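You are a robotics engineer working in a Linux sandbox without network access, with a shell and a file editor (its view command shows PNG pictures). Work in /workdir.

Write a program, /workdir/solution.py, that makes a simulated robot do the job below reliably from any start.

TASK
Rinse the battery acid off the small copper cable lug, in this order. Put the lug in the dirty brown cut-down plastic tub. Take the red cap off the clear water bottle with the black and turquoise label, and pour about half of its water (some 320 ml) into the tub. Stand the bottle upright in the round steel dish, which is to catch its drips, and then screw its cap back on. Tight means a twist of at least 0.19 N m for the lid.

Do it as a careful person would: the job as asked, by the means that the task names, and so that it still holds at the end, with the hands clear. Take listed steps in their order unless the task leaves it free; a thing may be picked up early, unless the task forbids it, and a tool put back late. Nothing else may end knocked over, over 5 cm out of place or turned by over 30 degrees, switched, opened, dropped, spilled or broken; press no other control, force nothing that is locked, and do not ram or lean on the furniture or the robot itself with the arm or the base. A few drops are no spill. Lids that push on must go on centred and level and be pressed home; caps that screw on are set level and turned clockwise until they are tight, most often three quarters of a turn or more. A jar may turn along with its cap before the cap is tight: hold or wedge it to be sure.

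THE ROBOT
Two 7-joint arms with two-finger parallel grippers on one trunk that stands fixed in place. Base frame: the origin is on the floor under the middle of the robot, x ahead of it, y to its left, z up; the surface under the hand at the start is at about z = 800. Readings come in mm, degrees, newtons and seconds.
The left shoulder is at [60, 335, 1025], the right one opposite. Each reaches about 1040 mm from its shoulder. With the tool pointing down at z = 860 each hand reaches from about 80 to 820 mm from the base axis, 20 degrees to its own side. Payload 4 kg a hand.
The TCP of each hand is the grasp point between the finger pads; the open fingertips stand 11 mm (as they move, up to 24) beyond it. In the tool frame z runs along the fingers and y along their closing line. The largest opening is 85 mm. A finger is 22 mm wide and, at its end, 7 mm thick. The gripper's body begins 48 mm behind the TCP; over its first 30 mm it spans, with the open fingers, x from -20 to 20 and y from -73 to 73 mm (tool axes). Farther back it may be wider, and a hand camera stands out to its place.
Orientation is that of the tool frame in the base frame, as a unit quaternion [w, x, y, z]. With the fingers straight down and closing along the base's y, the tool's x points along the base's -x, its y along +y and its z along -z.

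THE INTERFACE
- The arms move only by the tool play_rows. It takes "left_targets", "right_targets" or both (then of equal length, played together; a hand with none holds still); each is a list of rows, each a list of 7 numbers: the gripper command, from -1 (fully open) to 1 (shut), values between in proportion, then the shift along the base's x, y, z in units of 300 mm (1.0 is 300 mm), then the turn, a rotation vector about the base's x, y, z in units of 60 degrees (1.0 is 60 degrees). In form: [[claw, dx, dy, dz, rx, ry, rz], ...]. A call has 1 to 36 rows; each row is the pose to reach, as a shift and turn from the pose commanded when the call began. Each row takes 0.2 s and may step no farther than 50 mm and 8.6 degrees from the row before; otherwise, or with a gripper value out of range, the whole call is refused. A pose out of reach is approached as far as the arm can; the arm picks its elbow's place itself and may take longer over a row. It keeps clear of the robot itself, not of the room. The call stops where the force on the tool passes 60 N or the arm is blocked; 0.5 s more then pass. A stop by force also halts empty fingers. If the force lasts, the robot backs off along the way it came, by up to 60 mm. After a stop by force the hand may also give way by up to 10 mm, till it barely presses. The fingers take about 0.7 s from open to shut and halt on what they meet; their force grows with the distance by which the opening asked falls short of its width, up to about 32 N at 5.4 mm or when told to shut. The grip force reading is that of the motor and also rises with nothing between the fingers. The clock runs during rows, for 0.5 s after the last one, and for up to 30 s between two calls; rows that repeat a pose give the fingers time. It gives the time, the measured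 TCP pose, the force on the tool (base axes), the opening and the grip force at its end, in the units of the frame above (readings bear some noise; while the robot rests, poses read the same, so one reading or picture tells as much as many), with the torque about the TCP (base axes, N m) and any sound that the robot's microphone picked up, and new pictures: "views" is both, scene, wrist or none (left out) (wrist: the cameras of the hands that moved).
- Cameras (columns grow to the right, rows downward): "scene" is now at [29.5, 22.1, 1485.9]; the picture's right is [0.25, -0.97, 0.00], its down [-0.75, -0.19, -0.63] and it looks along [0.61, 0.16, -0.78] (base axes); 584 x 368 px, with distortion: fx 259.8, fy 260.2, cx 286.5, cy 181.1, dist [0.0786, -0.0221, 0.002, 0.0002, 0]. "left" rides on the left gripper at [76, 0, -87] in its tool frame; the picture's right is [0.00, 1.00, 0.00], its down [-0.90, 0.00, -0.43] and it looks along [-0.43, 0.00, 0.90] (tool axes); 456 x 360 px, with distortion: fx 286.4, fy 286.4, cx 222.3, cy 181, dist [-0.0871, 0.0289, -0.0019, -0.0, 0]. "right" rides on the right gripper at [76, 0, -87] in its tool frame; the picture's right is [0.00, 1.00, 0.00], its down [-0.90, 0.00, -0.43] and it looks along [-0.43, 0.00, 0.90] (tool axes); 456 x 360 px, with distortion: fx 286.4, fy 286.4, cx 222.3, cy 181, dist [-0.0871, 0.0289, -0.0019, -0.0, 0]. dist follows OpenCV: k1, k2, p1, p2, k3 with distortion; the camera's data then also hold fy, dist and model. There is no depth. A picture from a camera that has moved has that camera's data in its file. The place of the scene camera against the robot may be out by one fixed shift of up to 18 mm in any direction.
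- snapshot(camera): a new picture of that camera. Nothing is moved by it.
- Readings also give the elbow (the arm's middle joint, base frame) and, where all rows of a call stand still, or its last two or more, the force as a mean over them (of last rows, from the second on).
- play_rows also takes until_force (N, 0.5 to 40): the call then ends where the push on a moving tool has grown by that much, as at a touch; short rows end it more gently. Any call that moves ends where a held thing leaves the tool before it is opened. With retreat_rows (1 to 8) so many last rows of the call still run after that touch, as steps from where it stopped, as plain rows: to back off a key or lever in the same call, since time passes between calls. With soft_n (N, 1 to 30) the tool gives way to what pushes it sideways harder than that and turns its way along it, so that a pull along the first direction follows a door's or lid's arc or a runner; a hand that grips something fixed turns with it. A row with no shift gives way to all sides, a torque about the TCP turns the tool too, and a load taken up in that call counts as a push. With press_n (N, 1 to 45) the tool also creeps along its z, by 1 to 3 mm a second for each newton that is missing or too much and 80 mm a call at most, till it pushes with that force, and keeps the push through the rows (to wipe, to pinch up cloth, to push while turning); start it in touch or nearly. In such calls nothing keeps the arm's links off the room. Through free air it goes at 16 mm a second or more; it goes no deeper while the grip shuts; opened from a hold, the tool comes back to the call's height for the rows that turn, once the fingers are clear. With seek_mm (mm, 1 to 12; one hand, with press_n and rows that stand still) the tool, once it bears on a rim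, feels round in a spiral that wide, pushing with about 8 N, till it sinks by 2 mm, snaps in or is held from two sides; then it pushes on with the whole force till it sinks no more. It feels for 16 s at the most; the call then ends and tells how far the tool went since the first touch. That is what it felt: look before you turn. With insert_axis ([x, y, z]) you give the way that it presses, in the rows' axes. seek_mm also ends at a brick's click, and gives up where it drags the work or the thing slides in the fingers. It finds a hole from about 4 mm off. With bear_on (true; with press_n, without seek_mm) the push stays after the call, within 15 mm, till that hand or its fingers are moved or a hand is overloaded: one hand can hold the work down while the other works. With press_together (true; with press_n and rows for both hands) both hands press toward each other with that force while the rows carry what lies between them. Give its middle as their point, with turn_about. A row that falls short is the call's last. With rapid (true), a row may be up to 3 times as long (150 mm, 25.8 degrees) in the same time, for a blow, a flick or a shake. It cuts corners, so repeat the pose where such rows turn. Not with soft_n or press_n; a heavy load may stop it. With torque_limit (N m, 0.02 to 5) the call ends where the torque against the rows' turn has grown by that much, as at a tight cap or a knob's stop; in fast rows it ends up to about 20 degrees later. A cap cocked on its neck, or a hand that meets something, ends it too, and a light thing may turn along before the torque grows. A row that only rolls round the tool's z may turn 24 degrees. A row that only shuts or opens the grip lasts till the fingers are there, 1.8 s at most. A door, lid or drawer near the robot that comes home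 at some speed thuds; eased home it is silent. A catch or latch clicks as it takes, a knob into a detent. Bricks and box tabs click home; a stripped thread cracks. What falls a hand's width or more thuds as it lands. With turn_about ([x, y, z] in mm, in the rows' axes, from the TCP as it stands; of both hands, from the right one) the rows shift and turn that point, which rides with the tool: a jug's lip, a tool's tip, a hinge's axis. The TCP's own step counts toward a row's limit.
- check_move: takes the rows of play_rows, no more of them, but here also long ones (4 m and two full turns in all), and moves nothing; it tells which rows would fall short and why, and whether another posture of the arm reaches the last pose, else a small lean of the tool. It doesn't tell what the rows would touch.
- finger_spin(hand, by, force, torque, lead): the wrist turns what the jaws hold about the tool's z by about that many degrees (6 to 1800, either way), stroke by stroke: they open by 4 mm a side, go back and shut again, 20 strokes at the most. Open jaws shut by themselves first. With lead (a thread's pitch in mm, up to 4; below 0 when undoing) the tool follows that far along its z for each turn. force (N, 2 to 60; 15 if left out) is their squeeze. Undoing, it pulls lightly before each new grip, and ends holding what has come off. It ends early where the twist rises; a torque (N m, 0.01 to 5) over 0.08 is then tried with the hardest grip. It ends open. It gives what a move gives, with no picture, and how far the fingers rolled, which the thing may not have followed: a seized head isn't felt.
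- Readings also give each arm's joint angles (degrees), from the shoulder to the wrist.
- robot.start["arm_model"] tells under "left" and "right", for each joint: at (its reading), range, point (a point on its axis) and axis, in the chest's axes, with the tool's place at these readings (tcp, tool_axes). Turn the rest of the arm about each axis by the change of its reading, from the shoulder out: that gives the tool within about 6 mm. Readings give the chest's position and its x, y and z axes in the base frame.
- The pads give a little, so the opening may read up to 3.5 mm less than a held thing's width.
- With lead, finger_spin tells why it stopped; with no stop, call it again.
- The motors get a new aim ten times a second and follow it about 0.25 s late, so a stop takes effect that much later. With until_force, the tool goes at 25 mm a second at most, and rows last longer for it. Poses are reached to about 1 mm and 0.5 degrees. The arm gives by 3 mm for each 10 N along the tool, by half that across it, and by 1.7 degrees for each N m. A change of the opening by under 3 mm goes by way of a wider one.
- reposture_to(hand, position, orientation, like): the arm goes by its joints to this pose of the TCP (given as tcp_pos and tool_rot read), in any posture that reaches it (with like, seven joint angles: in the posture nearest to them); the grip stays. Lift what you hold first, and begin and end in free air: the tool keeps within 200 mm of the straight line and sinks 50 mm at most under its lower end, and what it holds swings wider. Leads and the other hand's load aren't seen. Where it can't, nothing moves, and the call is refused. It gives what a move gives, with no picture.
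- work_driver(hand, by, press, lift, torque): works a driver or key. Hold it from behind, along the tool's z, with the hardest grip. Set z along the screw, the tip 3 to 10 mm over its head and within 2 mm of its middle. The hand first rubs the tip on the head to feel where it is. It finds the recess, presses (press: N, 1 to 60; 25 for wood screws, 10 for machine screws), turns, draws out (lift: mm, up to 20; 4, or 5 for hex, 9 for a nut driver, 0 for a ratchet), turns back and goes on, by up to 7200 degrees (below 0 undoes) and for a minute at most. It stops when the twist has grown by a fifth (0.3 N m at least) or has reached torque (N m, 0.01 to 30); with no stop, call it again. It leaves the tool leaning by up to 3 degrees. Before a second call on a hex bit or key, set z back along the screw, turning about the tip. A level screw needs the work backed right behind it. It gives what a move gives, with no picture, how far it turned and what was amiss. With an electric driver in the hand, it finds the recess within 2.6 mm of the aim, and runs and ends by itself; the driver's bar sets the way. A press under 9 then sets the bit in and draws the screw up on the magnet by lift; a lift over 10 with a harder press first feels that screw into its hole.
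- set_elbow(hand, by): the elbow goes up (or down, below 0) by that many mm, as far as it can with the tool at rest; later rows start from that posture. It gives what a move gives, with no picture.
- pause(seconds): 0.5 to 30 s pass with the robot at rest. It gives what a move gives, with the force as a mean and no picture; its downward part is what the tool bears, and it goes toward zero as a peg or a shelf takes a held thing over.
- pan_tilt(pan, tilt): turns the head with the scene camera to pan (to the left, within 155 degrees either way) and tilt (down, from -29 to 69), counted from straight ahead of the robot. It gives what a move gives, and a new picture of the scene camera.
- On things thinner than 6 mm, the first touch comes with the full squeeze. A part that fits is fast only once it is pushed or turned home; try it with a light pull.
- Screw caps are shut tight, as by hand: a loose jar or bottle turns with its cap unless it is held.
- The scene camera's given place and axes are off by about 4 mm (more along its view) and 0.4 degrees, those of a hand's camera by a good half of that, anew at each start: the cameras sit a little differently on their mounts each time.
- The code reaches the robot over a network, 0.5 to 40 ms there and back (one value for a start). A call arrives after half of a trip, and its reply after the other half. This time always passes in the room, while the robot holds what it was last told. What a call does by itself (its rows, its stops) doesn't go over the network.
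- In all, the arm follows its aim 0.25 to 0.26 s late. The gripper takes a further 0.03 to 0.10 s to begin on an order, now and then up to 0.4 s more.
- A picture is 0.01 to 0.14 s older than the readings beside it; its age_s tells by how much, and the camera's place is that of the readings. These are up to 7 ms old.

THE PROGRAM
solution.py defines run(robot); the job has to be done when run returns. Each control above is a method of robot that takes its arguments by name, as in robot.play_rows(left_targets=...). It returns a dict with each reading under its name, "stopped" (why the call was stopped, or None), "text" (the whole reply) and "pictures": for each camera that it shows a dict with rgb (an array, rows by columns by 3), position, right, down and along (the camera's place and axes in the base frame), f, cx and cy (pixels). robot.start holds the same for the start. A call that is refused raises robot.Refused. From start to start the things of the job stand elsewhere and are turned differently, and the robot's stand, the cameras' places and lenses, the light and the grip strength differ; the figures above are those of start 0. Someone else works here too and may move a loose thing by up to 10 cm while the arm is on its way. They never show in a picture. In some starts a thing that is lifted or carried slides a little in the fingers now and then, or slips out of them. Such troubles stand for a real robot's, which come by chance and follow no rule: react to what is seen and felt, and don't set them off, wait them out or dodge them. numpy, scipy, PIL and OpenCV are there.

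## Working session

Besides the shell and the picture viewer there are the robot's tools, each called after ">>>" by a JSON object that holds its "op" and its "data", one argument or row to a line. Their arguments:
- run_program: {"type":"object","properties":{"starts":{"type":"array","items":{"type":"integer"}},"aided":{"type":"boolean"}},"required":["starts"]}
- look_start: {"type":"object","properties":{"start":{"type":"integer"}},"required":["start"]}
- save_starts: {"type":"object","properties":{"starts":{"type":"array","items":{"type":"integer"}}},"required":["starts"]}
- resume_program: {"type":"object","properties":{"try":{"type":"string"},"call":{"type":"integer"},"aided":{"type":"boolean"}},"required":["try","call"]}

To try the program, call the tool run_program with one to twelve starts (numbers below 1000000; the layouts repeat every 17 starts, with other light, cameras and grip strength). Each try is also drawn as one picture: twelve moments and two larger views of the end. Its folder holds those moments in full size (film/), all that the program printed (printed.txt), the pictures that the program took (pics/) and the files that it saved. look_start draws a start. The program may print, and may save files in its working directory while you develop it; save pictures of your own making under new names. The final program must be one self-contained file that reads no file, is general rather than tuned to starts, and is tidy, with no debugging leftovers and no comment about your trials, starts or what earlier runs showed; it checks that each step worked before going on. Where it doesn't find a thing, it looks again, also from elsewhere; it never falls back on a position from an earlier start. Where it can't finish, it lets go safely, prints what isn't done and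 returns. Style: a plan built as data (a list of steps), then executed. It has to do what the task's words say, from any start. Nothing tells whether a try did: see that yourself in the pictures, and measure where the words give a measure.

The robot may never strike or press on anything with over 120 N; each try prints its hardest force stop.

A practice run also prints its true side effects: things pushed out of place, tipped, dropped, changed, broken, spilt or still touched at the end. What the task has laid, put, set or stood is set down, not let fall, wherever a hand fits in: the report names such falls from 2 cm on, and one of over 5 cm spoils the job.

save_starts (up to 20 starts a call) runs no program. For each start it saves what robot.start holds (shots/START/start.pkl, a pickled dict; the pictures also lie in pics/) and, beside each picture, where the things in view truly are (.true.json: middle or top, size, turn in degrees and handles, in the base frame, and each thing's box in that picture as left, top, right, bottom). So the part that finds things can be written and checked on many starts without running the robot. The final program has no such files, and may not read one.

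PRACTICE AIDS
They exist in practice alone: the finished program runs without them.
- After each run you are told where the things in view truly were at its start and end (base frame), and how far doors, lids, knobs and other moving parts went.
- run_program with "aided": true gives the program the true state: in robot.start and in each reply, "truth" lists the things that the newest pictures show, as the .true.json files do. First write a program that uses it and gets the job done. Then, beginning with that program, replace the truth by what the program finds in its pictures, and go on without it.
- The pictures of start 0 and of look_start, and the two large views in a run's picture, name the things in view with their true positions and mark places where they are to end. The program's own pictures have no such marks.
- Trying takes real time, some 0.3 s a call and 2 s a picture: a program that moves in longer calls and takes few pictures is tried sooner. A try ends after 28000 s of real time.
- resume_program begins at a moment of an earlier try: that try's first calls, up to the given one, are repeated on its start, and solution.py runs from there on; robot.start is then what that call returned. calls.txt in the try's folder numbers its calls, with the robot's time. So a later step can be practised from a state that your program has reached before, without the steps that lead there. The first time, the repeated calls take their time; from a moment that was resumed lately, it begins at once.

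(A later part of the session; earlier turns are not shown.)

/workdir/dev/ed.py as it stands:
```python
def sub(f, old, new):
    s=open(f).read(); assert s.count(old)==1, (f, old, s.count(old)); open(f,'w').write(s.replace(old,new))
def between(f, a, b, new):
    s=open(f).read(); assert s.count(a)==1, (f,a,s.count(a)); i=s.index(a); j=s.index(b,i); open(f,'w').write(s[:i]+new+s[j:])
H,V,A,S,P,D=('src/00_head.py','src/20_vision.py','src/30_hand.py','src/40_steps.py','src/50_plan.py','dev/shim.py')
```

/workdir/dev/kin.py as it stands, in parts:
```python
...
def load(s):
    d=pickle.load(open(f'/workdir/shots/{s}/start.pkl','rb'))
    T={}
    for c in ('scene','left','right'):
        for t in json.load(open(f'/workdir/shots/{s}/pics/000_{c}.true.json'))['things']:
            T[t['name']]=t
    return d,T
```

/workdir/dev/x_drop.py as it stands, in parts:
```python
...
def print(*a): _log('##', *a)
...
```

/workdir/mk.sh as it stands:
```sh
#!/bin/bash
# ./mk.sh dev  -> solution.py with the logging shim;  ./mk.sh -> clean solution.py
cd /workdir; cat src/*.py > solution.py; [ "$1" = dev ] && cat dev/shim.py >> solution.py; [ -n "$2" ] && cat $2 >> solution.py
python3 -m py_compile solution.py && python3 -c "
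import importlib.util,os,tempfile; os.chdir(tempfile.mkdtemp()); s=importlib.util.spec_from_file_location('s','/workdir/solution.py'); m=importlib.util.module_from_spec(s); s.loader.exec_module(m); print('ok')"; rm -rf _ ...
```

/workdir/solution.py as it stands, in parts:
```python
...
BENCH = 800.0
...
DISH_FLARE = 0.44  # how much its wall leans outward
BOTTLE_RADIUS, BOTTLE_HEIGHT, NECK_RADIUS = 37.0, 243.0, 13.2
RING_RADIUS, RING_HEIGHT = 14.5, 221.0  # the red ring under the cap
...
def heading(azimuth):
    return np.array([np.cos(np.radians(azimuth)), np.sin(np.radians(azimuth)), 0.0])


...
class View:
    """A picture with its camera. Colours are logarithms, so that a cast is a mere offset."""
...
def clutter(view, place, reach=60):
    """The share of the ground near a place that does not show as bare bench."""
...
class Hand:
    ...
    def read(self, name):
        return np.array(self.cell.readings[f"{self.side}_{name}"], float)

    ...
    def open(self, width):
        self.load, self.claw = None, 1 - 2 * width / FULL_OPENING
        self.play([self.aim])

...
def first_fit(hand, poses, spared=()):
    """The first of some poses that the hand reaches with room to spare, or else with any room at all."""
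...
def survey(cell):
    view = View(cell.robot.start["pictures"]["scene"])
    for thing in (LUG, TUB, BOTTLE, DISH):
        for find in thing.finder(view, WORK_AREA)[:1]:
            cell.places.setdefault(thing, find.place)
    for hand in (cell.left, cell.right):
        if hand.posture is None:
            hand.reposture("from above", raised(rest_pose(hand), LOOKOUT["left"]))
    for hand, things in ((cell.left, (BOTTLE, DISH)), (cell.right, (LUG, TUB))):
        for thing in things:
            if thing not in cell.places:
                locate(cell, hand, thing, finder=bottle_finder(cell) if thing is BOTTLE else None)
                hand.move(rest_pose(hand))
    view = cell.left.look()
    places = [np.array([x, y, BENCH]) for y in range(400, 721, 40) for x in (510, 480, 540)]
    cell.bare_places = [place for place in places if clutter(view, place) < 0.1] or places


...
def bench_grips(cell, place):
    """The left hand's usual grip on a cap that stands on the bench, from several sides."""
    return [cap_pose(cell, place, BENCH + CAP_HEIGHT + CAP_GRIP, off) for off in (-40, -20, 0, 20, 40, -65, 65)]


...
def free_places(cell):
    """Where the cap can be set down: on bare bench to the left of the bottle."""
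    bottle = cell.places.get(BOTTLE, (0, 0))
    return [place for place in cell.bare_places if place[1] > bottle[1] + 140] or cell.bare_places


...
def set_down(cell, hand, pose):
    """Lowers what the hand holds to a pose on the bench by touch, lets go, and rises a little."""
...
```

>>> {"op": "run_program", "data": {
  "starts": [74,81,85,86],
  "aided": true
}}

```text
start 74: the program ran to its end; ended at 348 s after 203 calls; force stops 0; side effects: none; picture: runs/026_start74/film.png
truly, at the start (base frame, mm): cable lug middle [469.0, -436.0, 805.0], turned -78.0 degrees; cut-down tub middle [518.0, -128.0, 837.0], turned 165.0 degrees; deionised water bottle middle [437.0, 363.0, 921.0], turned -131.0 degrees; dish top [655.0, 178.0, 814.0], turned 102.0 degrees; lid middle [437.0, 363.0, 1035.0], turned -131.0 degrees
truly, at the end (base frame, mm): cut-down tub middle [519.0, -131.0, 837.0], turned 165.0 degrees; deionised water bottle middle [657.0, 178.0, 935.0], turned -138.0 degrees; dish top [655.0, 178.0, 814.0], turned 102.0 degrees; lid middle [657.0, 178.0, 1049.0], turned 140.0 degrees; starter armature middle [741.0, -310.0, 834.0], turned -131.0 degrees; scrap of emery cloth middle [662.0, -415.0, 806.0], its own corners [[646.0, -372.0, 805.0], [642.0, -457.0, 807.0], [679.0, -458.0, 806.0], [682.0, -374.0, 807.0]], 94% lying open; taped carton middle [705.0, -187.0, 818.0], turned -89.0 degrees; shift fork middle [767.0, -288.0, 868.0], turned to -0.0 degrees (shut 0.0, open 22.0); centre plate middle [757.0, -291.0, 839.0], turned to 0.0 degrees (shut 0.0, open 360.0); solenoid plunger middle [722.0, -405.0, 813.0], turned -80.0 degrees; drive pinion middle [777.0, -267.0, 834.0], slid to -0.0 (shut 0.0, open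 15.0); carbon brush middle [690.0, -472.0, 811.0], turned 10.0 degrees; tester switch middle [668.0, 282.0, 824.0], turned to -17.9 degrees (shut -18.0, open 18.0); steel parts dish middle [655.0, 178.0, 821.0], turned 102.0 degrees
truly, parts that move: shift fork turns from 0 (shut) to 22 (open) degrees: -0 at the start, -0 to -0 on the way, -0 at the end; centre plate turns from 0 (shut) to 360 (open) degrees: 0 at the start, 0 to 0 on the way, 0 at the end; drive pinion slides from 0 (shut) to 15 (open) mm: -0 at the start, -0 to -0 on the way, -0 at the end; tester switch turns from -18 (shut) to 18 (open) degrees: -17.9 at the start, -17.9 to -17.9 on the way, -17.9 at the end; growler switch turns from -18 (shut) to 18 (open) degrees: -17.9 at the start, -17.9 to -17.9 on the way, -17.9 at the end
fault: cap offset
About 339 ml are in the tub.
Tried to set the cap on the neck, but the cap does not go over the neck.
The cap took 265 degrees and a twist of 0.73 N m.
The job is done.

start 81: the program ran to its end; ended at 246 s after 147 calls; force stops 0; side effects: none; picture: runs/026_start81/film.png
truly, at the start (base frame, mm): cable lug middle [502.0, 39.0, 805.0], turned 71.0 degrees; cut-down tub middle [577.0, -142.0, 837.0], turned 170.0 degrees; deionised water bottle middle [479.0, 337.0, 921.0], turned -68.0 degrees; dish top [652.0, 255.0, 814.0], turned 19.0 degrees; lid middle [479.0, 337.0, 1035.0], turned -68.0 degrees
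truly, at the end (base frame, mm): cut-down tub middle [581.0, -147.0, 837.0], turned 171.0 degrees; deionised water bottle middle [653.0, 256.0, 935.0], turned -70.0 degrees; dish top [652.0, 255.0, 814.0], turned 19.0 degrees; scrap of emery cloth middle [712.0, -365.0, 806.0], its own corners [[696.0, -322.0, 805.0], [692.0, -407.0, 807.0], [729.0, -408.0, 806.0], [732.0, -324.0, 807.0]], 94% lying open; starter armature middle [791.0, -260.0, 834.0], turned -131.0 degrees; shift fork middle [817.0, -238.0, 868.0], turned to -0.0 degrees (shut 0.0, open 22.0); taped carton middle [755.0, -137.0, 818.0], turned -89.0 degrees; carbon brush middle [728.0, -458.0, 811.0], turned -80.0 degrees; solenoid plunger middle [772.0, -355.0, 813.0], turned -80.0 degrees; lid middle [510.0, 399.0, 811.0], turned 150.0 degrees; centre plate middle [807.0, -241.0, 839.0], turned to 0.0 degrees (shut 0.0, open 360.0)
truly, parts that move: shift fork turns from 0 (shut) to 22 (open) degrees: -0 at the start, -0 to -0 on the way, -0 at the end; centre plate turns from 0 (shut) to 360 (open) degrees: 0 at the start, 0 to 0 on the way, 0 at the end; drive pinion slides from 0 (shut) to 15 (open) mm: -0 at the start, -0 to -0 on the way, -0 at the end; tester switch turns from -18 (shut) to 18 (open) degrees: -17.9 at the start, -17.9 to -17.9 on the way, -17.9 at the end; growler switch turns from -18 (shut) to 18 (open) degrees: -17.9 at the start, -17.9 to -17.9 on the way, -17.9 at the end; vice jaw slides from 0 (shut) to 80 (open) mm: 0 at the start, 0 to 0 on the way, 0 at the end
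fault: give up cap
About 319 ml are in the tub.
Tried to set the cap on the neck, but fault.
Tried to set the cap on the neck, but fault.
Tried to set the cap on the neck, but fault.
Tried to set the cap on the neck, but fault.
Tried to set the cap on the neck, but fault.
Tried to set the cap on the neck, but fault.
Tried to set the cap on the neck, but fault.
Tried to set the cap on the neck, but fault.
Not done: set the cap on the neck; screw the cap tight; take the hands away.

start 85: the program ran to its end; ended at 348 s after 200 calls; force stops 0; side effects: none; picture: runs/026_start85/film.png
truly, at the start (base frame, mm): cable lug middle [548.0, -312.0, 805.0], turned -95.0 degrees; cut-down tub middle [557.0, -84.0, 837.0], turned 81.0 degrees; deionised water bottle middle [430.0, 364.0, 921.0], turned -12.0 degrees; dish top [709.0, 176.0, 814.0], turned -118.0 degrees; lid middle [430.0, 364.0, 1035.0], turned -12.0 degrees
truly, at the end (base frame, mm): cut-down tub middle [556.0, -83.0, 837.0], turned 80.0 degrees; deionised water bottle middle [711.0, 176.0, 935.0], turned -22.0 degrees; dish top [709.0, 176.0, 814.0], turned -118.0 degrees; lid middle [711.0, 176.0, 1049.0], turned -101.0 degrees; scrap of emery cloth middle [712.0, -415.0, 806.0], its own corners [[696.0, -372.0, 805.0], [692.0, -457.0, 807.0], [729.0, -458.0, 806.0], [732.0, -374.0, 807.0]], 94% lying open; starter armature middle [791.0, -310.0, 834.0], turned -131.0 degrees; taped carton middle [755.0, -187.0, 818.0], turned -89.0 degrees; tester switch middle [718.0, 282.0, 824.0], turned to -17.9 degrees (shut -18.0, open 18.0); steel parts dish middle [709.0, 176.0, 821.0], turned -118.0 degrees; shift fork middle [817.0, -289.0, 868.0], turned to -0.0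 degrees (shut 0.0, open 22.0); centre plate middle [807.0, -291.0, 839.0], turned to 0.0 degrees (shut 0.0, open 360.0)
truly, parts that move: shift fork turns from 0 (shut) to 22 (open) degrees: -0 at the start, -0 to -0 on the way, -0 at the end; centre plate turns from 0 (shut) to 360 (open) degrees: 0 at the start, 0 to 0 on the way, 0 at the end; drive pinion slides from 0 (shut) to 15 (open) mm: -0 at the start, -0 to -0 on the way, -0 at the end; tester switch turns from -18 (shut) to 18 (open) degrees: -17.9 at the start, -17.9 to -17.9 on the way, -17.9 at the end; vice jaw slides from 0 (shut) to 80 (open) mm: 0 at the start, 0 to 0 on the way, 0 at the end; growler switch turns from -18 (shut) to 18 (open) degrees: -17.9 at the start, -17.9 to -17.9 on the way, -17.9 at the end
fault: cap offset
About 333 ml are in the tub.
Tried to set the cap on the neck, but the cap does not go over the neck.
The cap took 264 degrees and a twist of 0.57 N m.
The job is done.

start 86: the program ran to its end; ended at 288 s after 170 calls; force stops 0; side effects: none; picture: runs/026_start86/film.png
truly, at the start (base frame, mm): cable lug middle [524.0, -418.0, 805.0], turned 21.0 degrees; cut-down tub middle [494.0, -293.0, 837.0], turned -27.0 degrees; deionised water bottle middle [354.0, 43.0, 921.0], turned 144.0 degrees; dish top [628.0, 137.0, 814.0], turned 114.0 degrees; lid middle [354.0, 43.0, 1035.0], turned 144.0 degrees; steel parts dish middle [628.0, 137.0, 821.0], turned 114.0 degrees
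truly, at the end (base frame, mm): cut-down tub middle [494.0, -293.0, 837.0], turned -27.0 degrees; deionised water bottle middle [632.0, 140.0, 935.0], turned 104.0 degrees; dish top [628.0, 137.0, 814.0], turned 115.0 degrees; lid middle [632.0, 140.0, 1049.0], turned 99.0 degrees; starter armature middle [741.0, -310.0, 834.0], turned -131.0 degrees; scrap of emery cloth middle [662.0, -415.0, 806.0], its own corners [[646.0, -372.0, 805.0], [642.0, -457.0, 807.0], [679.0, -458.0, 806.0], [682.0, -374.0, 807.0]], 94% lying open; taped carton middle [705.0, -187.0, 818.0], turned -89.0 degrees; shift fork middle [767.0, -289.0, 868.0], turned to -0.0 degrees (shut 0.0, open 22.0); centre plate middle [757.0, -291.0, 839.0], turned to 0.0 degrees (shut 0.0, open 360.0); solenoid plunger middle [721.0, -405.0, 813.0], turned -80.0 degrees; drive pinion middle [777.0, -268.0, 834.0], slid to -0.0 (shut 0.0, open 15.0); steel parts dish middle [628.0, 137.0, 821.0], turned 115.0 degrees; tester switch middle [668.0, 282.0, 824.0], turned to -17.9 degrees (shut -18.0, open 18.0); rubber ring middle [772.0, -383.0, 806.0], turned -90.0 degrees
truly, parts that move: shift fork turns from 0 (shut) to 22 (open) degrees: -0 at the start, -0 to -0 on the way, -0 at the end; centre plate turns from 0 (shut) to 360 (open) degrees: 0 at the start, 0 to 0 on the way, 0 at the end; drive pinion slides from 0 (shut) to 15 (open) mm: -0 at the start, -0 to -0 on the way, -0 at the end; spray trigger turns from 0 (shut) to 16 (open) degrees: -0 at the start, -0 to -0 on the way, -0 at the end; tester switch turns from -18 (shut) to 18 (open) degrees: -17.9 at the start, -17.9 to -17.9 on the way, -17.9 at the end; growler switch turns from -18 (shut) to 18 (open) degrees: -17.9 at the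 start, -17.9 to -17.9 on the way, -17.9 at the end
fault: cap offset
About 341 ml are in the tub.
The cap took 266 degrees and a twist of 0.57 N m.
The job is done.
```

```bash
cd /workdir && cp -r src dev/src_v7 && ./mk.sh && awk 'length>116{print FILENAME":"FNR": "length": "$0}' src/*.py; python3 - <<'EOF'
import ast,collections
src=open('solution.py').read(); t=ast.parse(src)
loads=collections.Counter(n.id for n in ast.walk(t) if isinstance(n,ast.Name) and isinstance(n.ctx,ast.Load))
attrs=collections.Counter(n.attr for n in ast.walk(t) if isinstance(n,ast.Attribute) and isinstance(n.ctx,ast.Load))
for n in t.body:
    names=[]
    if isinstance(n,(ast.FunctionDef,ast.ClassDef)): names=[n.name]
    if isinstance(n,ast.Assign): names=[x.id for tt in n.targets for x in ast.walk(tt) if isinstance(x,ast.Name)]
    if isinstance(n,(ast.Import,ast.ImportFrom)): names=[a.asname or a.name for a in n.names]
    for x in names:
        if not loads[x]: print('unused',x)
    if isinstance(n,ast.ClassDef):
        for m in n.body:
            if isinstance(m,ast.FunctionDef) and not attrs[m.name] and m.name!='__init__': print('unused method',m.name)
for a in {n.attr for n in ast.walk(t) if isinstance(n,ast.Attribute) and isinstance(n.ctx,ast.Store)}:
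    if not attrs[a]: print('unused attr',a)
for f in ast.walk(t):
    if isinstance(f,ast.FunctionDef):
        L={n.id for n in ast.walk(f) if isinstance(n,ast.Name) and isinstance(n.ctx,ast.Load)}
        for x in {n.id for n in ast.walk(f) if isinstance(n,ast.Name) and isinstance(n.ctx,ast.Store)}|{a.arg for a in f.args.args}:
            if x not in L and x not in('_','self'): print('unused local',f.name,x)
EOF
grep -n -i -E "truth|debug|trial|start [0-9]|runs?/|open\(\"|pickle|todo" solution.py; grep -n '#' solution.py | grep -v -- '-----' | cut -c1-150; wc solution.py
```

```text
ok
src/00_head.py:35: 119: HAND_BOXES = ((-20, 20, 58, -80, -25), (45, 100, 30, -115, -65), (-50, 115, 60, -160, -115), (-50, 50, 50, -310, -160))
src/20_vision.py:231: 120:     rings = np.array([[middle + radius * heading(a) for a in range(0, 360, 10)] for radius in np.arange(16.5, 8, -0.5)])
src/30_hand.py:54: 122:         fingers = [(x, y, z) for x in (-11, 0, 11) for y in (-gape - 8, -gape, gape, gape + 8) for z in range(-26, 23, 8)]
src/40_steps.py:420: 122:         offs = [off - flip * np.sign(off) + skew for skew in (0, 20, -20) for off in (along, across) for flip in (0, 180)]
src/40_steps.py:475: 121:         set_down(cell, hand, first_fit(hand, [grip for place in free_places(cell) for grip in bench_grips(cell, place)]))
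unused NECK_RADIUS
unused run
20:# The bench, the part of it that the arms can work on (x from, x to, y from, y to), and the things.
26:DISH_FLARE = 0.44  # how much its wall leans outward
28:RING_RADIUS, RING_HEIGHT = 14.5, 221.0  # the red ring under the cap
30:CAP_TOP = BOTTLE_HEIGHT + 3.0  # over the bottle's foot, screwed home
32:# The hands. Behind the fingers, the hull is made of boxes in the tool frame: x from, x to, half of y, z from, z to.
41:ASIDE = 130.0  # how far to the left of the right hand's work the left camera watches it
43:# The grips: how far the fingers lean from straight down, and where the TCP is.
44:BOTTLE_SLANT, BOTTLE_GRIP = 72.0, 105.0  # over the bottle's foot
45:CAP_SLANT, CAP_GRIP = 30.0, 4.0  # over the cap's top
47:BOTTLE_SQUEEZE = 28.0  # N; a full grip can crack the open bottle
48:MOST_SLIDE = 25.0  # of the bottle in the fingers; from there on, the holding hand's camera sees its ring
49:CARRY = TUB_RIM + BOTTLE_GRIP + MOST_SLIDE + 25.0  # the TCP's height, with the foot over tub and dish
50:TIP_AZIMUTH, TIP_SLANT = 70.0, -30.0  # of the grip that gives a fallen cap a quarter turn
52:# The pour, in grams and degrees of the bottle's tilt, and the thread.
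55:THREAD_LEAD, THREAD_RISE = 0.014, 4.0  # mm a degree; mm from tight to loose
56:TIGHT = 0.4  # N m
410:# How a thing is found, the room that the hands leave it, and the openings at which it is held.
453:        self.blocked = []  # grips on the way to which it met something
579:        self.places, self.taken = {}, set()  # where things were last seen or left; those ever grasped
580:        self.bare_places = []  # where the cap may be set down
581:        self.home = None  # the grip at which the bottle was lifted
582:        self.slide = 0.0  # how far the bottle is known to have sunk in the fingers
790:        hand.open(float(hand.read("opening")) + 7)  # any wider, and the knuckles wedge in the tub
1353:# Before each try at a step, those of its `needs` whose checks do not hold are carried out.
 1408  7517 62399 solution.py
```

```bash
cd /workdir && cat > /tmp/e.py <<'EOF'
exec(open('dev/ed.py').read())
sub(H,"BOTTLE_RADIUS, BOTTLE_HEIGHT, NECK_RADIUS = 37.0, 243.0, 13.2","BOTTLE_RADIUS, BOTTLE_HEIGHT = 37.0, 243.0")
sub(H,"HAND_BOXES = ((-20, 20, 58, -80, -25), (45, 100, 30, -115, -65), (-50, 115, 60, -160, -115), (-50, 50, 50, -310, -160))",
"HAND_BOXES = ((-20, 20, 58, -80, -25), (45, 100, 30, -115, -65),\n              (-50, 115, 60, -160, -115), (-50, 50, 50, -310, -160))")
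sub(V,"    rings = np.array([[middle + radius * heading(a) for a in range(0, 360, 10)] for radius in np.arange(16.5, 8, -0.5)])\n",
"    rings = np.array([[middle + radius * heading(a) for a in range(0, 360, 10)]\n                      for radius in np.arange(16.5, 8, -0.5)])\n")
sub(A,"        fingers = [(x, y, z) for x in (-11, 0, 11) for y in (-gape - 8, -gape, gape, gape + 8) for z in range(-26, 23, 8)]\n",
"        fingers = [(x, y, z) for x in (-11, 0, 11) for y in (-gape - 8, -gape, gape, gape + 8)\n                   for z in range(-26, 23, 8)]\n")
sub(S,"        offs = [off - flip * np.sign(off) + skew for skew in (0, 20, -20) for off in (along, across) for flip in (0, 180)]\n",
"        offs = [off - flip * np.sign(off) + skew\n                for skew in (0, 20, -20) for off in (along, across) for flip in (0, 180)]\n")
sub(S,"        set_down(cell, hand, first_fit(hand, [grip for place in free_places(cell) for grip in bench_grips(cell, place)]))\n",
"        grips = [grip for place in free_places(cell) for grip in bench_grips(cell, place)]\n        set_down(cell, hand, first_fit(hand, grips))\n")
sub(S,"    cell.bare_places = [place for place in places if clutter(view, place) < 0.1] or places\n",
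"    shares = [clutter(view, place) for place in places]\n    cell.bare_places = [place for place, share in zip(places, shares) if share < min(shares) + 0.1]\n")
EOF
python3 /tmp/e.py && ./mk.sh && awk 'length>118{print FILENAME":"FNR": "length}' solution.py
# how the barest place scores in earlier survey pictures
cat > /tmp/c.py <<'EOF'
import glob,pickle
for f in sorted(glob.glob('/workdir/src/[012]*.py')): exec(open(f).read())
places=[np.array([x,y,BENCH]) for y in range(400,721,40) for x in (510,480,540)]
n=0;diff=0;mins=[]
for d in sorted(glob.glob('/workdir/runs/02[1356]*')):
    fs=sorted(glob.glob(d+'/snap_*_left_survey.pkl'))
    if not fs: continue
    v=View(pickle.load(open(fs[-1],'rb'))['pic']); s=np.array([clutter(v,p) for p in places]); mins.append(s.min())
    n+=1; diff+=((s<0.1)!=(s<s.min()+0.1)).any()
print(n,'views; lists differ in',diff,'; worst barest share',max(mins))
EOF
python3 /tmp/c.py
```

```text
ok
35 views; lists differ in 0 ; worst barest share 0.0
```

```bash
cd /workdir && rm -rf dev/src_v7 && cp -r src dev/src_v7 && md5sum solution.py && grep -c "DEV" solution.py
```

```text
d33a50e4b5a84f053782884916929093  solution.py
0
```

>>> {"op": "run_program", "data": {
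  "starts": [1000,1001,1002,1003,1004,1005,1006,1007,1008,1009,1010,1011],
  "aided": false
}}

```text
start 1000: the program ran to its end; ended at 286 s after 172 calls; force stops 0; side effects: none; picture: runs/027_start1000/film.png
truly, at the start (base frame, mm): cable lug middle [389.0, 57.0, 805.0], turned 42.0 degrees; cut-down tub middle [496.0, -33.0, 837.0], turned 21.0 degrees; deionised water bottle middle [372.0, 371.0, 921.0], turned -60.0 degrees; dish top [604.0, 228.0, 814.0], turned 111.0 degrees; lid middle [372.0, 371.0, 1035.0], turned -60.0 degrees; steel parts dish middle [604.0, 228.0, 821.0], turned 111.0 degrees
truly, at the end (base frame, mm): cut-down tub middle [497.0, -34.0, 837.0], turned 20.0 degrees; deionised water bottle middle [602.0, 230.0, 935.0], turned -69.0 degrees; dish top [604.0, 228.0, 814.0], turned 111.0 degrees; lid middle [602.0, 230.0, 1049.0], turned -164.0 degrees; scrap of emery cloth middle [662.0, -315.0, 806.0], its own corners [[646.0, -272.0, 805.0], [642.0, -357.0, 807.0], [679.0, -358.0, 806.0], [682.0, -274.0, 807.0]], 94% lying open; starter armature middle [741.0, -210.0, 834.0], turned -131.0 degrees; solenoid plunger middle [721.0, -305.0, 813.0], turned -80.0 degrees; shift fork middle [767.0, -189.0, 868.0], turned to -0.0 degrees (shut 0.0, open 22.0); centre plate middle [757.0, -191.0, 839.0], turned to 0.0 degrees (shut 0.0, open 360.0); keeper sleeve middle [708.0, -448.0, 813.0], turned -90.0 degrees; taped carton middle [705.0, -87.0, 818.0], turned -89.0 degrees; steel parts dish middle [604.0, 228.0, 821.0], turned 111.0 degrees; rubber ring middle [772.0, -283.0, 806.0], turned -90.0 degrees; drive pinion middle [777.0, -168.0, 834.0], slid to -0.0 (shut 0.0, open 15.0); brush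 holder middle [758.0, -390.0, 810.0], turned -70.0 degrees; shaft cap middle [784.0, -320.0, 811.0], turned -90.0 degrees
truly, parts that move: shift fork turns from 0 (shut) to 22 (open) degrees: -0 at the start, -0 to -0 on the way, -0 at the end; centre plate turns from 0 (shut) to 360 (open) degrees: 0 at the start, 0 to 0 on the way, 0 at the end; tester switch turns from -18 (shut) to 18 (open) degrees: -17.9 at the start, -17.9 to -17.9 on the way, -17.9 at the end; drive pinion slides from 0 (shut) to 15 (open) mm: -0 at the start, -0 to -0 on the way, -0 at the end; spray trigger turns from 0 (shut) to 16 (open) degrees: -0 at the start, -0 to -0 on the way, -0 at the end; growler switch turns from -18 (shut) to 18 (open) degrees: -17.9 at the start, -17.9 to -17.9 on the way, -17.9 at the end
About 310 ml are in the tub.
The cap took 282 degrees and a twist of 0.42 N m.
The job is done.

start 1001: the program ran to its end; ended at 278 s after 172 calls; force stops 0; side effects: none; picture: runs/027_start1001/film.png
truly, at the start (base frame, mm): cable lug middle [593.0, -66.0, 805.0], turned -124.0 degrees; cut-down tub middle [490.0, 47.0, 837.0], turned 150.0 degrees; deionised water bottle middle [459.0, 225.0, 921.0], turned -105.0 degrees; dish top [708.0, 212.0, 814.0], turned -40.0 degrees; lid middle [459.0, 225.0, 1035.0], turned -105.0 degrees
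truly, at the end (base frame, mm): cut-down tub middle [490.0, 48.0, 837.0], turned 150.0 degrees; deionised water bottle middle [712.0, 212.0, 935.0], turned -131.0 degrees; dish top [708.0, 212.0, 814.0], turned -40.0 degrees; lid middle [712.0, 212.0, 1049.0], turned -177.0 degrees; steel parts dish middle [708.0, 212.0, 821.0], turned -40.0 degrees; scrap of emery cloth middle [762.0, -315.0, 806.0], its own corners [[746.0, -272.0, 805.0], [742.0, -357.0, 807.0], [779.0, -358.0, 806.0], [782.0, -274.0, 807.0]], 94% lying open
truly, parts that move: shift fork turns from 0 (shut) to 22 (open) degrees: -0 at the start, -0 to -0 on the way, -0 at the end; centre plate turns from 0 (shut) to 360 (open) degrees: 0 at the start, 0 to 0 on the way, 0 at the end; drive pinion slides from 0 (shut) to 15 (open) mm: -0 at the start, -0 to -0 on the way, -0 at the end; tester switch turns from -18 (shut) to 18 (open) degrees: -17.9 at the start, -17.9 to -17.9 on the way, -17.9 at the end; growler switch turns from -18 (shut) to 18 (open) degrees: -17.9 at the start, -17.9 to -17.9 on the way, -17.9 at the end
About 316 ml are in the tub.
The cap took 265 degrees and a twist of 0.56 N m.
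The job is done.

start 1002: the program ran to its end; ended at 284 s after 172 calls; force stops 0; side effects: none; picture: runs/027_start1002/film.png
truly, at the start (base frame, mm): cable lug middle [591.0, -279.0, 805.0], turned -172.0 degrees; cut-down tub middle [423.0, 149.0, 837.0], turned -167.0 degrees; deionised water bottle middle [547.0, 401.0, 921.0], turned -24.0 degrees; dish top [653.0, 138.0, 814.0], turned 97.0 degrees; lid middle [547.0, 401.0, 1035.0], turned -24.0 degrees
truly, at the end (base frame, mm): cut-down tub middle [423.0, 149.0, 837.0], turned -167.0 degrees; deionised water bottle middle [649.0, 141.0, 935.0], turned -40.0 degrees; dish top [653.0, 138.0, 814.0], turned 97.0 degrees; lid middle [649.0, 141.0, 1049.0], turned -130.0 degrees; scrap of emery cloth middle [712.0, -315.0, 806.0], its own corners [[696.0, -272.0, 805.0], [692.0, -357.0, 807.0], [729.0, -358.0, 806.0], [732.0, -274.0, 807.0]], 94% lying open; carbon brush middle [740.0, -372.0, 811.0], turned 10.0 degrees; starter armature middle [791.0, -210.0, 834.0], turned -131.0 degrees; carbon brush middle [728.0, -408.0, 811.0], turned -80.0 degrees; steel parts dish middle [653.0, 138.0, 821.0], turned 97.0 degrees; solenoid plunger middle [772.0, -305.0, 813.0], turned -80.0 degrees; shift fork middle [817.0, -188.0, 868.0], turned to -0.0 degrees (shut 0.0, open 22.0)
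truly, parts that move: shift fork turns from 0 (shut) to 22 (open) degrees: -0 at the start, -0 to -0 on the way, -0 at the end; centre plate turns from 0 (shut) to 360 (open) degrees: 0 at the start, 0 to 0 on the way, 0 at the end; drive pinion slides from 0 (shut) to 15 (open) mm: -0 at the start, -0 to -0 on the way, -0 at the end; tester switch turns from -18 (shut) to 18 (open) degrees: -17.9 at the start, -17.9 to -17.9 on the way, -17.9 at the end; growler switch turns from -18 (shut) to 18 (open) degrees: -17.9 at the start, -17.9 to -17.9 on the way, -17.9 at the end
About 325 ml are in the tub.
The cap took 278 degrees and a twist of 0.42 N m.
The job is done.

start 1003: the program ran to its end; ended at 284 s after 169 calls; force stops 0; side effects: none; picture: runs/027_start1003/film.png
truly, at the start (base frame, mm): cable lug middle [548.0, -312.0, 805.0], turned -95.0 degrees; cut-down tub middle [557.0, -84.0, 837.0], turned 81.0 degrees; deionised water bottle middle [430.0, 364.0, 921.0], turned -12.0 degrees; dish top [709.0, 176.0, 814.0], turned -118.0 degrees; lid middle [430.0, 364.0, 1035.0], turned -12.0 degrees
truly, at the end (base frame, mm): cut-down tub middle [559.0, -86.0, 837.0], turned 79.0 degrees; deionised water bottle middle [707.0, 183.0, 935.0], turned -19.0 degrees; dish top [709.0, 176.0, 814.0], turned -118.0 degrees; lid middle [707.0, 183.0, 1049.0], turned -101.0 degrees; scrap of emery cloth middle [712.0, -415.0, 806.0], its own corners [[696.0, -372.0, 805.0], [692.0, -457.0, 807.0], [729.0, -458.0, 806.0], [732.0, -374.0, 807.0]], 94% lying open; starter armature middle [791.0, -310.0, 834.0], turned -131.0 degrees; tester switch middle [718.0, 282.0, 824.0], turned to -17.9 degrees (shut -18.0, open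 18.0); taped carton middle [755.0, -187.0, 818.0], turned -89.0 degrees; steel parts dish middle [709.0, 176.0, 821.0], turned -118.0 degrees; shift fork middle [817.0, -288.0, 868.0], turned to -0.0 degrees (shut 0.0, open 22.0); centre plate middle [807.0, -291.0, 839.0], turned to 0.0 degrees (shut 0.0, open 360.0)
truly, parts that move: shift fork turns from 0 (shut) to 22 (open) degrees: -0 at the start, -0 to -0 on the way, -0 at the end; centre plate turns from 0 (shut) to 360 (open) degrees: 0 at the start, 0 to 0 on the way, 0 at the end; drive pinion slides from 0 (shut) to 15 (open) mm: -0 at the start, -0 to -0 on the way, -0 at the end; tester switch turns from -18 (shut) to 18 (open) degrees: -17.9 at the start, -17.9 to -17.9 on the way, -17.9 at the end; vice jaw slides from 0 (shut) to 80 (open) mm: 0 at the start, 0 to 0 on the way, 0 at the end; vice screw bar turns from 0 (shut) to 200 (open) degrees: 0 at the start, 0 to 0 on the way, 0 at the end; growler switch turns from -18 (shut) to 18 (open) degrees: -17.9 at the start, -17.9 to -17.9 on the way, -17.9 at the end
About 327 ml are in the tub.
The cap took 264 degrees and a twist of 0.50 N m.
The job is done.

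start 1004: the program ran to its end; ended at 287 s after 173 calls; force stops 0; side effects: none; picture: runs/027_start1004/film.png
truly, at the start (base frame, mm): cable lug middle [524.0, -418.0, 805.0], turned 21.0 degrees; cut-down tub middle [494.0, -293.0, 837.0], turned -27.0 degrees; deionised water bottle middle [354.0, 43.0, 921.0], turned 144.0 degrees; dish top [628.0, 137.0, 814.0], turned 114.0 degrees; lid middle [354.0, 43.0, 1035.0], turned 144.0 degrees
truly, at the end (base frame, mm): cut-down tub middle [493.0, -289.0, 837.0], turned -26.0 degrees; deionised water bottle middle [626.0, 139.0, 935.0], turned 104.0 degrees; dish top [628.0, 137.0, 814.0], turned 115.0 degrees; lid middle [626.0, 139.0, 1049.0], turned 99.0 degrees; starter armature middle [741.0, -310.0, 834.0], turned -131.0 degrees; scrap of emery cloth middle [662.0, -415.0, 806.0], its own corners [[646.0, -372.0, 805.0], [642.0, -457.0, 807.0], [679.0, -458.0, 806.0], [682.0, -374.0, 807.0]], 94% lying open; taped carton middle [705.0, -187.0, 818.0], turned -89.0 degrees; shift fork middle [767.0, -289.0, 868.0], turned to -0.0 degrees (shut 0.0, open 22.0); centre plate middle [757.0, -291.0, 839.0], turned to 0.0 degrees (shut 0.0, open 360.0); solenoid plunger middle [721.0, -405.0, 813.0], turned -80.0 degrees; drive pinion middle [777.0, -268.0, 834.0], slid to -0.0 (shut 0.0, open 15.0); steel parts dish middle [628.0, 137.0, 821.0], turned 115.0 degrees; tester switch middle [668.0, 282.0, 824.0], turned to -17.9 degrees (shut -18.0, open 18.0); rubber ring middle [772.0, -383.0, 806.0], turned -90.0 degrees
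truly, parts that move: shift fork turns from 0 (shut) to 22 (open) degrees: -0 at the start, -0 to -0 on the way, -0 at the end; centre plate turns from 0 (shut) to 360 (open) degrees: 0 at the start, 0 to 0 on the way, 0 at the end; drive pinion slides from 0 (shut) to 15 (open) mm: -0 at the start, -0 to -0 on the way, -0 at the end; spray trigger turns from 0 (shut) to 16 (open) degrees: -0 at the start, -0 to -0 on the way, -0 at the end; tester switch turns from -18 (shut) to 18 (open) degrees: -17.9 at the start, -17.9 to -17.9 on the way, -17.9 at the end; growler switch turns from -18 (shut) to 18 (open) degrees: -17.9 at the start, -17.9 to -17.9 on the way, -17.9 at the end
About 321 ml are in the tub.
The cap took 265 degrees and a twist of 0.53 N m.
The job is done.

start 1005: the program ran to its end; ended at 296 s after 172 calls; force stops 0; side effects: none; picture: runs/027_start1005/film.png
truly, at the start (base frame, mm): cable lug middle [407.0, -317.0, 805.0], turned 176.0 degrees; cut-down tub middle [427.0, -41.0, 837.0], turned 105.0 degrees; deionised water bottle middle [469.0, 171.0, 921.0], turned -103.0 degrees; dish top [712.0, 148.0, 814.0], turned 100.0 degrees; lid middle [469.0, 171.0, 1035.0], turned -103.0 degrees
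truly, at the end (base frame, mm): cut-down tub middle [427.0, -41.0, 837.0], turned 105.0 degrees; deionised water bottle middle [705.0, 159.0, 935.0], turned -122.0 degrees; dish top [712.0, 148.0, 814.0], turned 100.0 degrees; lid middle [705.0, 159.0, 1049.0], turned -166.0 degrees; scrap of emery cloth middle [712.0, -365.0, 806.0], its own corners [[696.0, -322.0, 805.0], [692.0, -407.0, 807.0], [729.0, -408.0, 806.0], [732.0, -324.0, 807.0]], 94% lying open; starter armature middle [791.0, -260.0, 834.0], turned -131.0 degrees; steel parts dish middle [712.0, 148.0, 821.0], turned 100.0 degrees; shift fork middle [817.0, -238.0, 868.0], turned to -0.0 degrees (shut 0.0, open 22.0); solenoid plunger middle [772.0, -355.0, 813.0], turned -80.0 degrees; taped carton middle [755.0, -137.0, 818.0], turned -89.0 degrees; tester switch middle [718.0, 332.0, 824.0], turned to -17.9 degrees (shut -18.0, open 18.0); centre plate middle [807.0, -241.0, 839.0], turned to 0.0 degrees (shut 0.0, open 360.0)
truly, parts that move: centre plate turns from 0 (shut) to 360 (open) degrees: 0 at the start, 0 to 0 on the way, 0 at the end; drive pinion slides from 0 (shut) to 15 (open) mm: -0 at the start, -0 to -0 on the way, -0 at the end; tester switch turns from -18 (shut) to 18 (open) degrees: -17.9 at the start, -17.9 to -17.9 on the way, -17.9 at the end; growler switch turns from -18 (shut) to 18 (open) degrees: -17.9 at the start, -17.9 to -17.9 on the way, -17.9 at the end; shift fork turns from 0 (shut) to 22 (open) degrees: -0 at the start, -0 to -0 on the way, -0 at the end
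About 327 ml are in the tub.
The cap took 265 degrees and a twist of 0.50 N m.
The job is done.

start 1006: the program ran to its end; ended at 290 s after 174 calls; force stops 0; side effects: none; picture: runs/027_start1006/film.png
truly, at the start (base frame, mm): cable lug middle [394.0, -347.0, 805.0], turned 164.0 degrees; cut-down tub middle [536.0, -115.0, 837.0], turned 41.0 degrees; deionised water bottle middle [523.0, 224.0, 921.0], turned -50.0 degrees; dish top [707.0, 138.0, 815.0], turned 142.0 degrees; lid middle [523.0, 224.0, 1035.0], turned -50.0 degrees
truly, at the end (base frame, mm): cut-down tub middle [536.0, -114.0, 837.0], turned 41.0 degrees; deionised water bottle middle [704.0, 141.0, 936.0], turned -69.0 degrees; dish top [708.0, 137.0, 814.0], turned 143.0 degrees; lid middle [704.0, 143.0, 1050.0], turned -129.0 degrees; scrap of emery cloth middle [712.0, -365.0, 806.0], its own corners [[696.0, -322.0, 805.0], [692.0, -407.0, 807.0], [729.0, -408.0, 806.0], [732.0, -324.0, 807.0]], 94% lying open; starter armature middle [791.0, -260.0, 834.0], turned -131.0 degrees; steel parts dish middle [708.0, 137.0, 821.0], turned 143.0 degrees; shift fork middle [817.0, -239.0, 868.0], turned to -0.0 degrees (shut 0.0, open 22.0); taped carton middle [755.0, -137.0, 818.0], turned -89.0 degrees; solenoid plunger middle [771.0, -355.0, 813.0], turned -80.0 degrees; centre plate middle [807.0, -241.0, 839.0], turned to 0.0 degrees (shut 0.0, open 360.0); tester switch middle [718.0, 332.0, 824.0], turned to -17.9 degrees (shut -18.0, open 18.0)
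truly, parts that move: shift fork turns from 0 (shut) to 22 (open) degrees: -0 at the start, -0 to -0 on the way, -0 at the end; centre plate turns from 0 (shut) to 360 (open) degrees: 0 at the start, 0 to 0 on the way, 0 at the end; spray trigger turns from 0 (shut) to 16 (open) degrees: -0 at the start, -0 to -0 on the way, -0 at the end; tester switch turns from -18 (shut) to 18 (open) degrees: -17.9 at the start, -17.9 to -17.9 on the way, -17.9 at the end; growler switch turns from -18 (shut) to 18 (open) degrees: -17.9 at the start, -17.9 to -17.9 on the way, -17.9 at the end; drive pinion slides from 0 (shut) to 15 (open) mm: -0 at the start, -0 to -0 on the way, -0 at the end
About 318 ml are in the tub.
The cap took 264 degrees and a twist of 0.62 N m.
The job is done.

start 1007: the program ran to its end; ended at 395 s after 249 calls; force stops 0; side effects: none; picture: runs/027_start1007/film.png
truly, at the start (base frame, mm): cable lug middle [430.0, -231.0, 805.0], turned -175.0 degrees; cut-down tub middle [485.0, 76.0, 837.0], turned 175.0 degrees; deionised water bottle middle [511.0, 273.0, 921.0], turned -53.0 degrees; dish top [740.0, 77.0, 815.0], turned 60.0 degrees; lid middle [511.0, 273.0, 1035.0], turned -53.0 degrees
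truly, at the end (base frame, mm): cut-down tub middle [489.0, 73.0, 837.0], turned 174.0 degrees; deionised water bottle middle [738.0, 80.0, 936.0], turned -70.0 degrees; dish top [747.0, 77.0, 815.0], turned 61.0 degrees; lid middle [736.0, 81.0, 1050.0], turned -51.0 degrees; steel parts dish middle [747.0, 77.0, 822.0], turned 61.0 degrees; scrap of emery cloth middle [762.0, -365.0, 806.0], its own corners [[746.0, -322.0, 805.0], [742.0, -407.0, 807.0], [779.0, -408.0, 806.0], [782.0, -324.0, 807.0]], 94% lying open
truly, parts that move: centre plate turns from 0 (shut) to 360 (open) degrees: 0 at the start, 0 to 0 on the way, 0 at the end; shift fork turns from 0 (shut) to 22 (open) degrees: -0 at the start, -0 to -0 on the way, -0 at the end; tester switch turns from -18 (shut) to 18 (open) degrees: -17.9 at the start, -17.9 to -17.9 on the way, -17.9 at the end; drive pinion slides from 0 (shut) to 15 (open) mm: -0 at the start, -0 to -0 on the way, -0 at the end; growler switch turns from -18 (shut) to 18 (open) degrees: -17.9 at the start, -17.9 to -17.9 on the way, -17.9 at the end
About 314 ml are in the tub.
Tried to set the cap on the neck, but the cap slipped out of the fingers.
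The cap took 262 degrees and a twist of 0.62 N m.
The job is done.

start 1008: the program ran to its end; ended at 284 s after 171 calls; force stops 0; side effects: none; picture: runs/027_start1008/film.png
truly, at the start (base frame, mm): cable lug middle [494.0, -170.0, 805.0], turned -37.0 degrees; cut-down tub middle [441.0, 47.0, 837.0], turned -25.0 degrees; deionised water bottle middle [382.0, 310.0, 921.0], turned 47.0 degrees; dish top [652.0, 138.0, 814.0], turned 26.0 degrees; lid middle [382.0, 310.0, 1035.0], turned 47.0 degrees; steel parts dish middle [652.0, 138.0, 821.0], turned 26.0 degrees
truly, at the end (base frame, mm): cut-down tub middle [442.0, 46.0, 837.0], turned -25.0 degrees; deionised water bottle middle [650.0, 140.0, 935.0], turned 14.0 degrees; dish top [652.0, 138.0, 814.0], turned 26.0 degrees; lid middle [650.0, 140.0, 1049.0], turned -38.0 degrees; scrap of emery cloth middle [712.0, -415.0, 806.0], its own corners [[696.0, -372.0, 805.0], [692.0, -457.0, 807.0], [729.0, -458.0, 806.0], [732.0, -374.0, 807.0]], 94% lying open; starter armature middle [791.0, -310.0, 834.0], turned -131.0 degrees; taped carton middle [755.0, -187.0, 818.0], turned -89.0 degrees; steel parts dish middle [652.0, 138.0, 821.0], turned 26.0 degrees; shift fork middle [817.0, -288.0, 868.0], turned to -0.0 degrees (shut 0.0, open 22.0); centre plate middle [807.0, -291.0, 839.0], turned to 0.0 degrees (shut 0.0, open 360.0)
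truly, parts that move: centre plate turns from 0 (shut) to 360 (open) degrees: 0 at the start, 0 to 0 on the way, 0 at the end; shift fork turns from 0 (shut) to 22 (open) degrees: -0 at the start, -0 to -0 on the way, -0 at the end; drive pinion slides from 0 (shut) to 15 (open) mm: -0 at the start, -0 to -0 on the way, -0 at the end; tester switch turns from -18 (shut) to 18 (open) degrees: -17.9 at the start, -17.9 to -17.9 on the way, -17.9 at the end; vice jaw slides from 0 (shut) to 80 (open) mm: 0 at the start, 0 to 0 on the way, 0 at the end; growler switch turns from -18 (shut) to 18 (open) degrees: -17.9 at the start, -17.9 to -17.9 on the way, -17.9 at the end
About 320 ml are in the tub.
The cap took 265 degrees and a twist of 0.47 N m.
The job is done.

start 1009: the program ran to its end; ended at 308 s after 174 calls; force stops 0; side effects: none; picture: runs/027_start1009/film.png
truly, at the start (base frame, mm): cable lug middle [469.0, -436.0, 805.0], turned -78.0 degrees; cut-down tub middle [518.0, -128.0, 837.0], turned 165.0 degrees; deionised water bottle middle [437.0, 363.0, 921.0], turned -131.0 degrees; dish top [655.0, 178.0, 814.0], turned 102.0 degrees; lid middle [437.0, 363.0, 1035.0], turned -131.0 degrees; steel parts dish middle [655.0, 178.0, 821.0], turned 102.0 degrees; tester switch middle [668.0, 282.0, 824.0], turned to -17.9 degrees (shut -18.0, open 18.0)
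truly, at the end (base frame, mm): cut-down tub middle [519.0, -131.0, 837.0], turned 165.0 degrees; deionised water bottle middle [657.0, 178.0, 935.0], turned -137.0 degrees; dish top [655.0, 178.0, 814.0], turned 102.0 degrees; lid middle [657.0, 178.0, 1049.0], turned 141.0 degrees; starter armature middle [741.0, -310.0, 834.0], turned -131.0 degrees; scrap of emery cloth middle [662.0, -415.0, 806.0], its own corners [[646.0, -372.0, 805.0], [642.0, -457.0, 807.0], [679.0, -458.0, 806.0], [682.0, -374.0, 807.0]], 94% lying open; taped carton middle [705.0, -187.0, 818.0], turned -89.0 degrees; shift fork middle [767.0, -288.0, 868.0], turned to -0.0 degrees (shut 0.0, open 22.0); centre plate middle [757.0, -291.0, 839.0], turned to 0.0 degrees (shut 0.0, open 360.0); solenoid plunger middle [722.0, -405.0, 813.0], turned -80.0 degrees; drive pinion middle [777.0, -267.0, 834.0], slid to -0.0 (shut 0.0, open 15.0); tester switch middle [668.0, 282.0, 824.0], turned to -17.9 degrees (shut -18.0, open 18.0); steel parts dish middle [655.0, 178.0, 821.0], turned 102.0 degrees
truly, parts that move: tester switch turns from -18 (shut) to 18 (open) degrees: -17.9 at the start, -17.9 to -17.9 on the way, -17.9 at the end; shift fork turns from 0 (shut) to 22 (open) degrees: -0 at the start, -0 to -0 on the way, -0 at the end; centre plate turns from 0 (shut) to 360 (open) degrees: 0 at the start, 0 to 0 on the way, 0 at the end; drive pinion slides from 0 (shut) to 15 (open) mm: -0 at the start, -0 to -0 on the way, -0 at the end; growler switch turns from -18 (shut) to 18 (open) degrees: -17.9 at the start, -17.9 to -17.9 on the way, -17.9 at the end; vice jaw slides from 0 (shut) to 80 (open) mm: 0 at the start, 0 to 0 on the way, 0 at the end
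About 315 ml are in the tub.
The cap took 264 degrees and a twist of 0.42 N m.
The job is done.

start 1010: the program ran to its end; ended at 309 s after 176 calls; force stops 0; side effects: none; picture: runs/027_start1010/film.png
truly, at the start (base frame, mm): cable lug middle [360.0, -52.0, 805.0], turned 112.0 degrees; cut-down tub middle [465.0, -331.0, 837.0], turned 51.0 degrees; deionised water bottle middle [448.0, 395.0, 921.0], turned -172.0 degrees; dish top [623.0, 40.0, 815.0], turned -34.0 degrees; lid middle [448.0, 395.0, 1035.0], turned -172.0 degrees
truly, at the end (base frame, mm): cut-down tub middle [465.0, -329.0, 837.0], turned 51.0 degrees; deionised water bottle middle [621.0, 41.0, 936.0], turned -179.0 degrees; lid middle [619.0, 41.0, 1050.0], turned 80.0 degrees; scrap of emery cloth middle [662.0, -415.0, 806.0], its own corners [[646.0, -372.0, 805.0], [642.0, -457.0, 807.0], [679.0, -458.0, 806.0], [682.0, -374.0, 807.0]], 94% lying open; starter armature middle [741.0, -310.0, 834.0], turned -131.0 degrees; shift fork middle [767.0, -288.0, 868.0], turned to -0.0 degrees (shut 0.0, open 22.0); taped carton middle [705.0, -187.0, 818.0], turned -89.0 degrees; centre plate middle [757.0, -291.0, 839.0], turned to 0.0 degrees (shut 0.0, open 360.0); solenoid plunger middle [722.0, -405.0, 813.0], turned -80.0 degrees; carbon brush middle [690.0, -472.0, 811.0], turned 10.0 degrees; drive pinion middle [777.0, -267.0, 834.0], slid to -0.0 (shut 0.0, open 15.0); steel parts dish middle [623.0, 41.0, 822.0], turned -34.0 degrees; carbon brush middle [678.0, -508.0, 811.0], turned -80.0 degrees; rubber ring middle [772.0, -383.0, 806.0], turned -90.0 degrees
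truly, parts that move: centre plate turns from 0 (shut) to 360 (open) degrees: 0 at the start, 0 to 0 on the way, 0 at the end; shift fork turns from 0 (shut) to 22 (open) degrees: -0 at the start, -0 to -0 on the way, -0 at the end; drive pinion slides from 0 (shut) to 15 (open) mm: -0 at the start, -0 to -0 on the way, -0 at the end; tester switch turns from -18 (shut) to 18 (open) degrees: -17.9 at the start, -17.9 to -17.9 on the way, -17.9 at the end; growler switch turns from -18 (shut) to 18 (open) degrees: -17.9 at the start, -17.9 to -17.9 on the way, -17.9 at the end
About 303 ml are in the tub.
The cap took 265 degrees and a twist of 0.41 N m.
The job is done.

start 1011: the program ran to its end; ended at 293 s after 176 calls; force stops 0; side effects: none; picture: runs/027_start1011/film.png
truly, at the start (base frame, mm): cable lug middle [536.0, -330.0, 805.0], turned -74.0 degrees; cut-down tub middle [484.0, -203.0, 837.0], turned -90.0 degrees; deionised water bottle middle [478.0, 137.0, 921.0], turned -6.0 degrees; dish top [645.0, 92.0, 815.0], turned -168.0 degrees; lid middle [478.0, 137.0, 1035.0], turned -6.0 degrees; steel parts dish middle [645.0, 92.0, 822.0], turned -168.0 degrees; taped carton middle [705.0, -137.0, 818.0], turned -89.0 degrees
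truly, at the end (base frame, mm): cut-down tub middle [484.0, -204.0, 837.0], turned -90.0 degrees; deionised water bottle middle [641.0, 93.0, 936.0], turned -30.0 degrees; dish top [645.0, 92.0, 815.0], turned -168.0 degrees; lid middle [639.0, 94.0, 1050.0], turned -75.0 degrees; scrap of emery cloth middle [662.0, -365.0, 806.0], its own corners [[646.0, -322.0, 805.0], [642.0, -407.0, 807.0], [679.0, -408.0, 806.0], [682.0, -324.0, 807.0]], 94% lying open; starter armature middle [741.0, -260.0, 834.0], turned -131.0 degrees; shift fork middle [767.0, -239.0, 868.0], turned to -0.0 degrees (shut 0.0, open 22.0); carbon brush middle [690.0, -422.0, 811.0], turned 10.0 degrees; solenoid plunger middle [721.0, -355.0, 813.0], turned -80.0 degrees; centre plate middle [757.0, -241.0, 839.0], turned to 0.0 degrees (shut 0.0, open 360.0); taped carton middle [705.0, -137.0, 818.0], turned -89.0 degrees; drive pinion middle [777.0, -218.0, 834.0], slid to -0.0 (shut 0.0, open 15.0); steel parts dish middle [645.0, 92.0, 822.0], turned -168.0 degrees; rubber ring middle [772.0, -333.0, 806.0], turned -90.0 degrees; shaft cap middle [784.0, -370.0, 811.0], turned -90.0 degrees
truly, parts that move: shift fork turns from 0 (shut) to 22 (open) degrees: -0 at the start, -0 to -0 on the way, -0 at the end; centre plate turns from 0 (shut) to 360 (open) degrees: 0 at the start, 0 to 0 on the way, 0 at the end; drive pinion slides from 0 (shut) to 15 (open) mm: -0 at the start, -0 to -0 on the way, -0 at the end; spray trigger turns from 0 (shut) to 16 (open) degrees: -0 at the start, -0 to -0 on the way, -0 at the end; tester switch turns from -18 (shut) to 18 (open) degrees: -17.9 at the start, -17.9 to -17.9 on the way, -17.9 at the end; growler switch turns from -18 (shut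) to 18 (open) degrees: -17.9 at the start, -17.9 to -17.9 on the way, -17.9 at the end
About 310 ml are in the tub.
The cap took 263 degrees and a twist of 0.52 N m.
The job is done.
```

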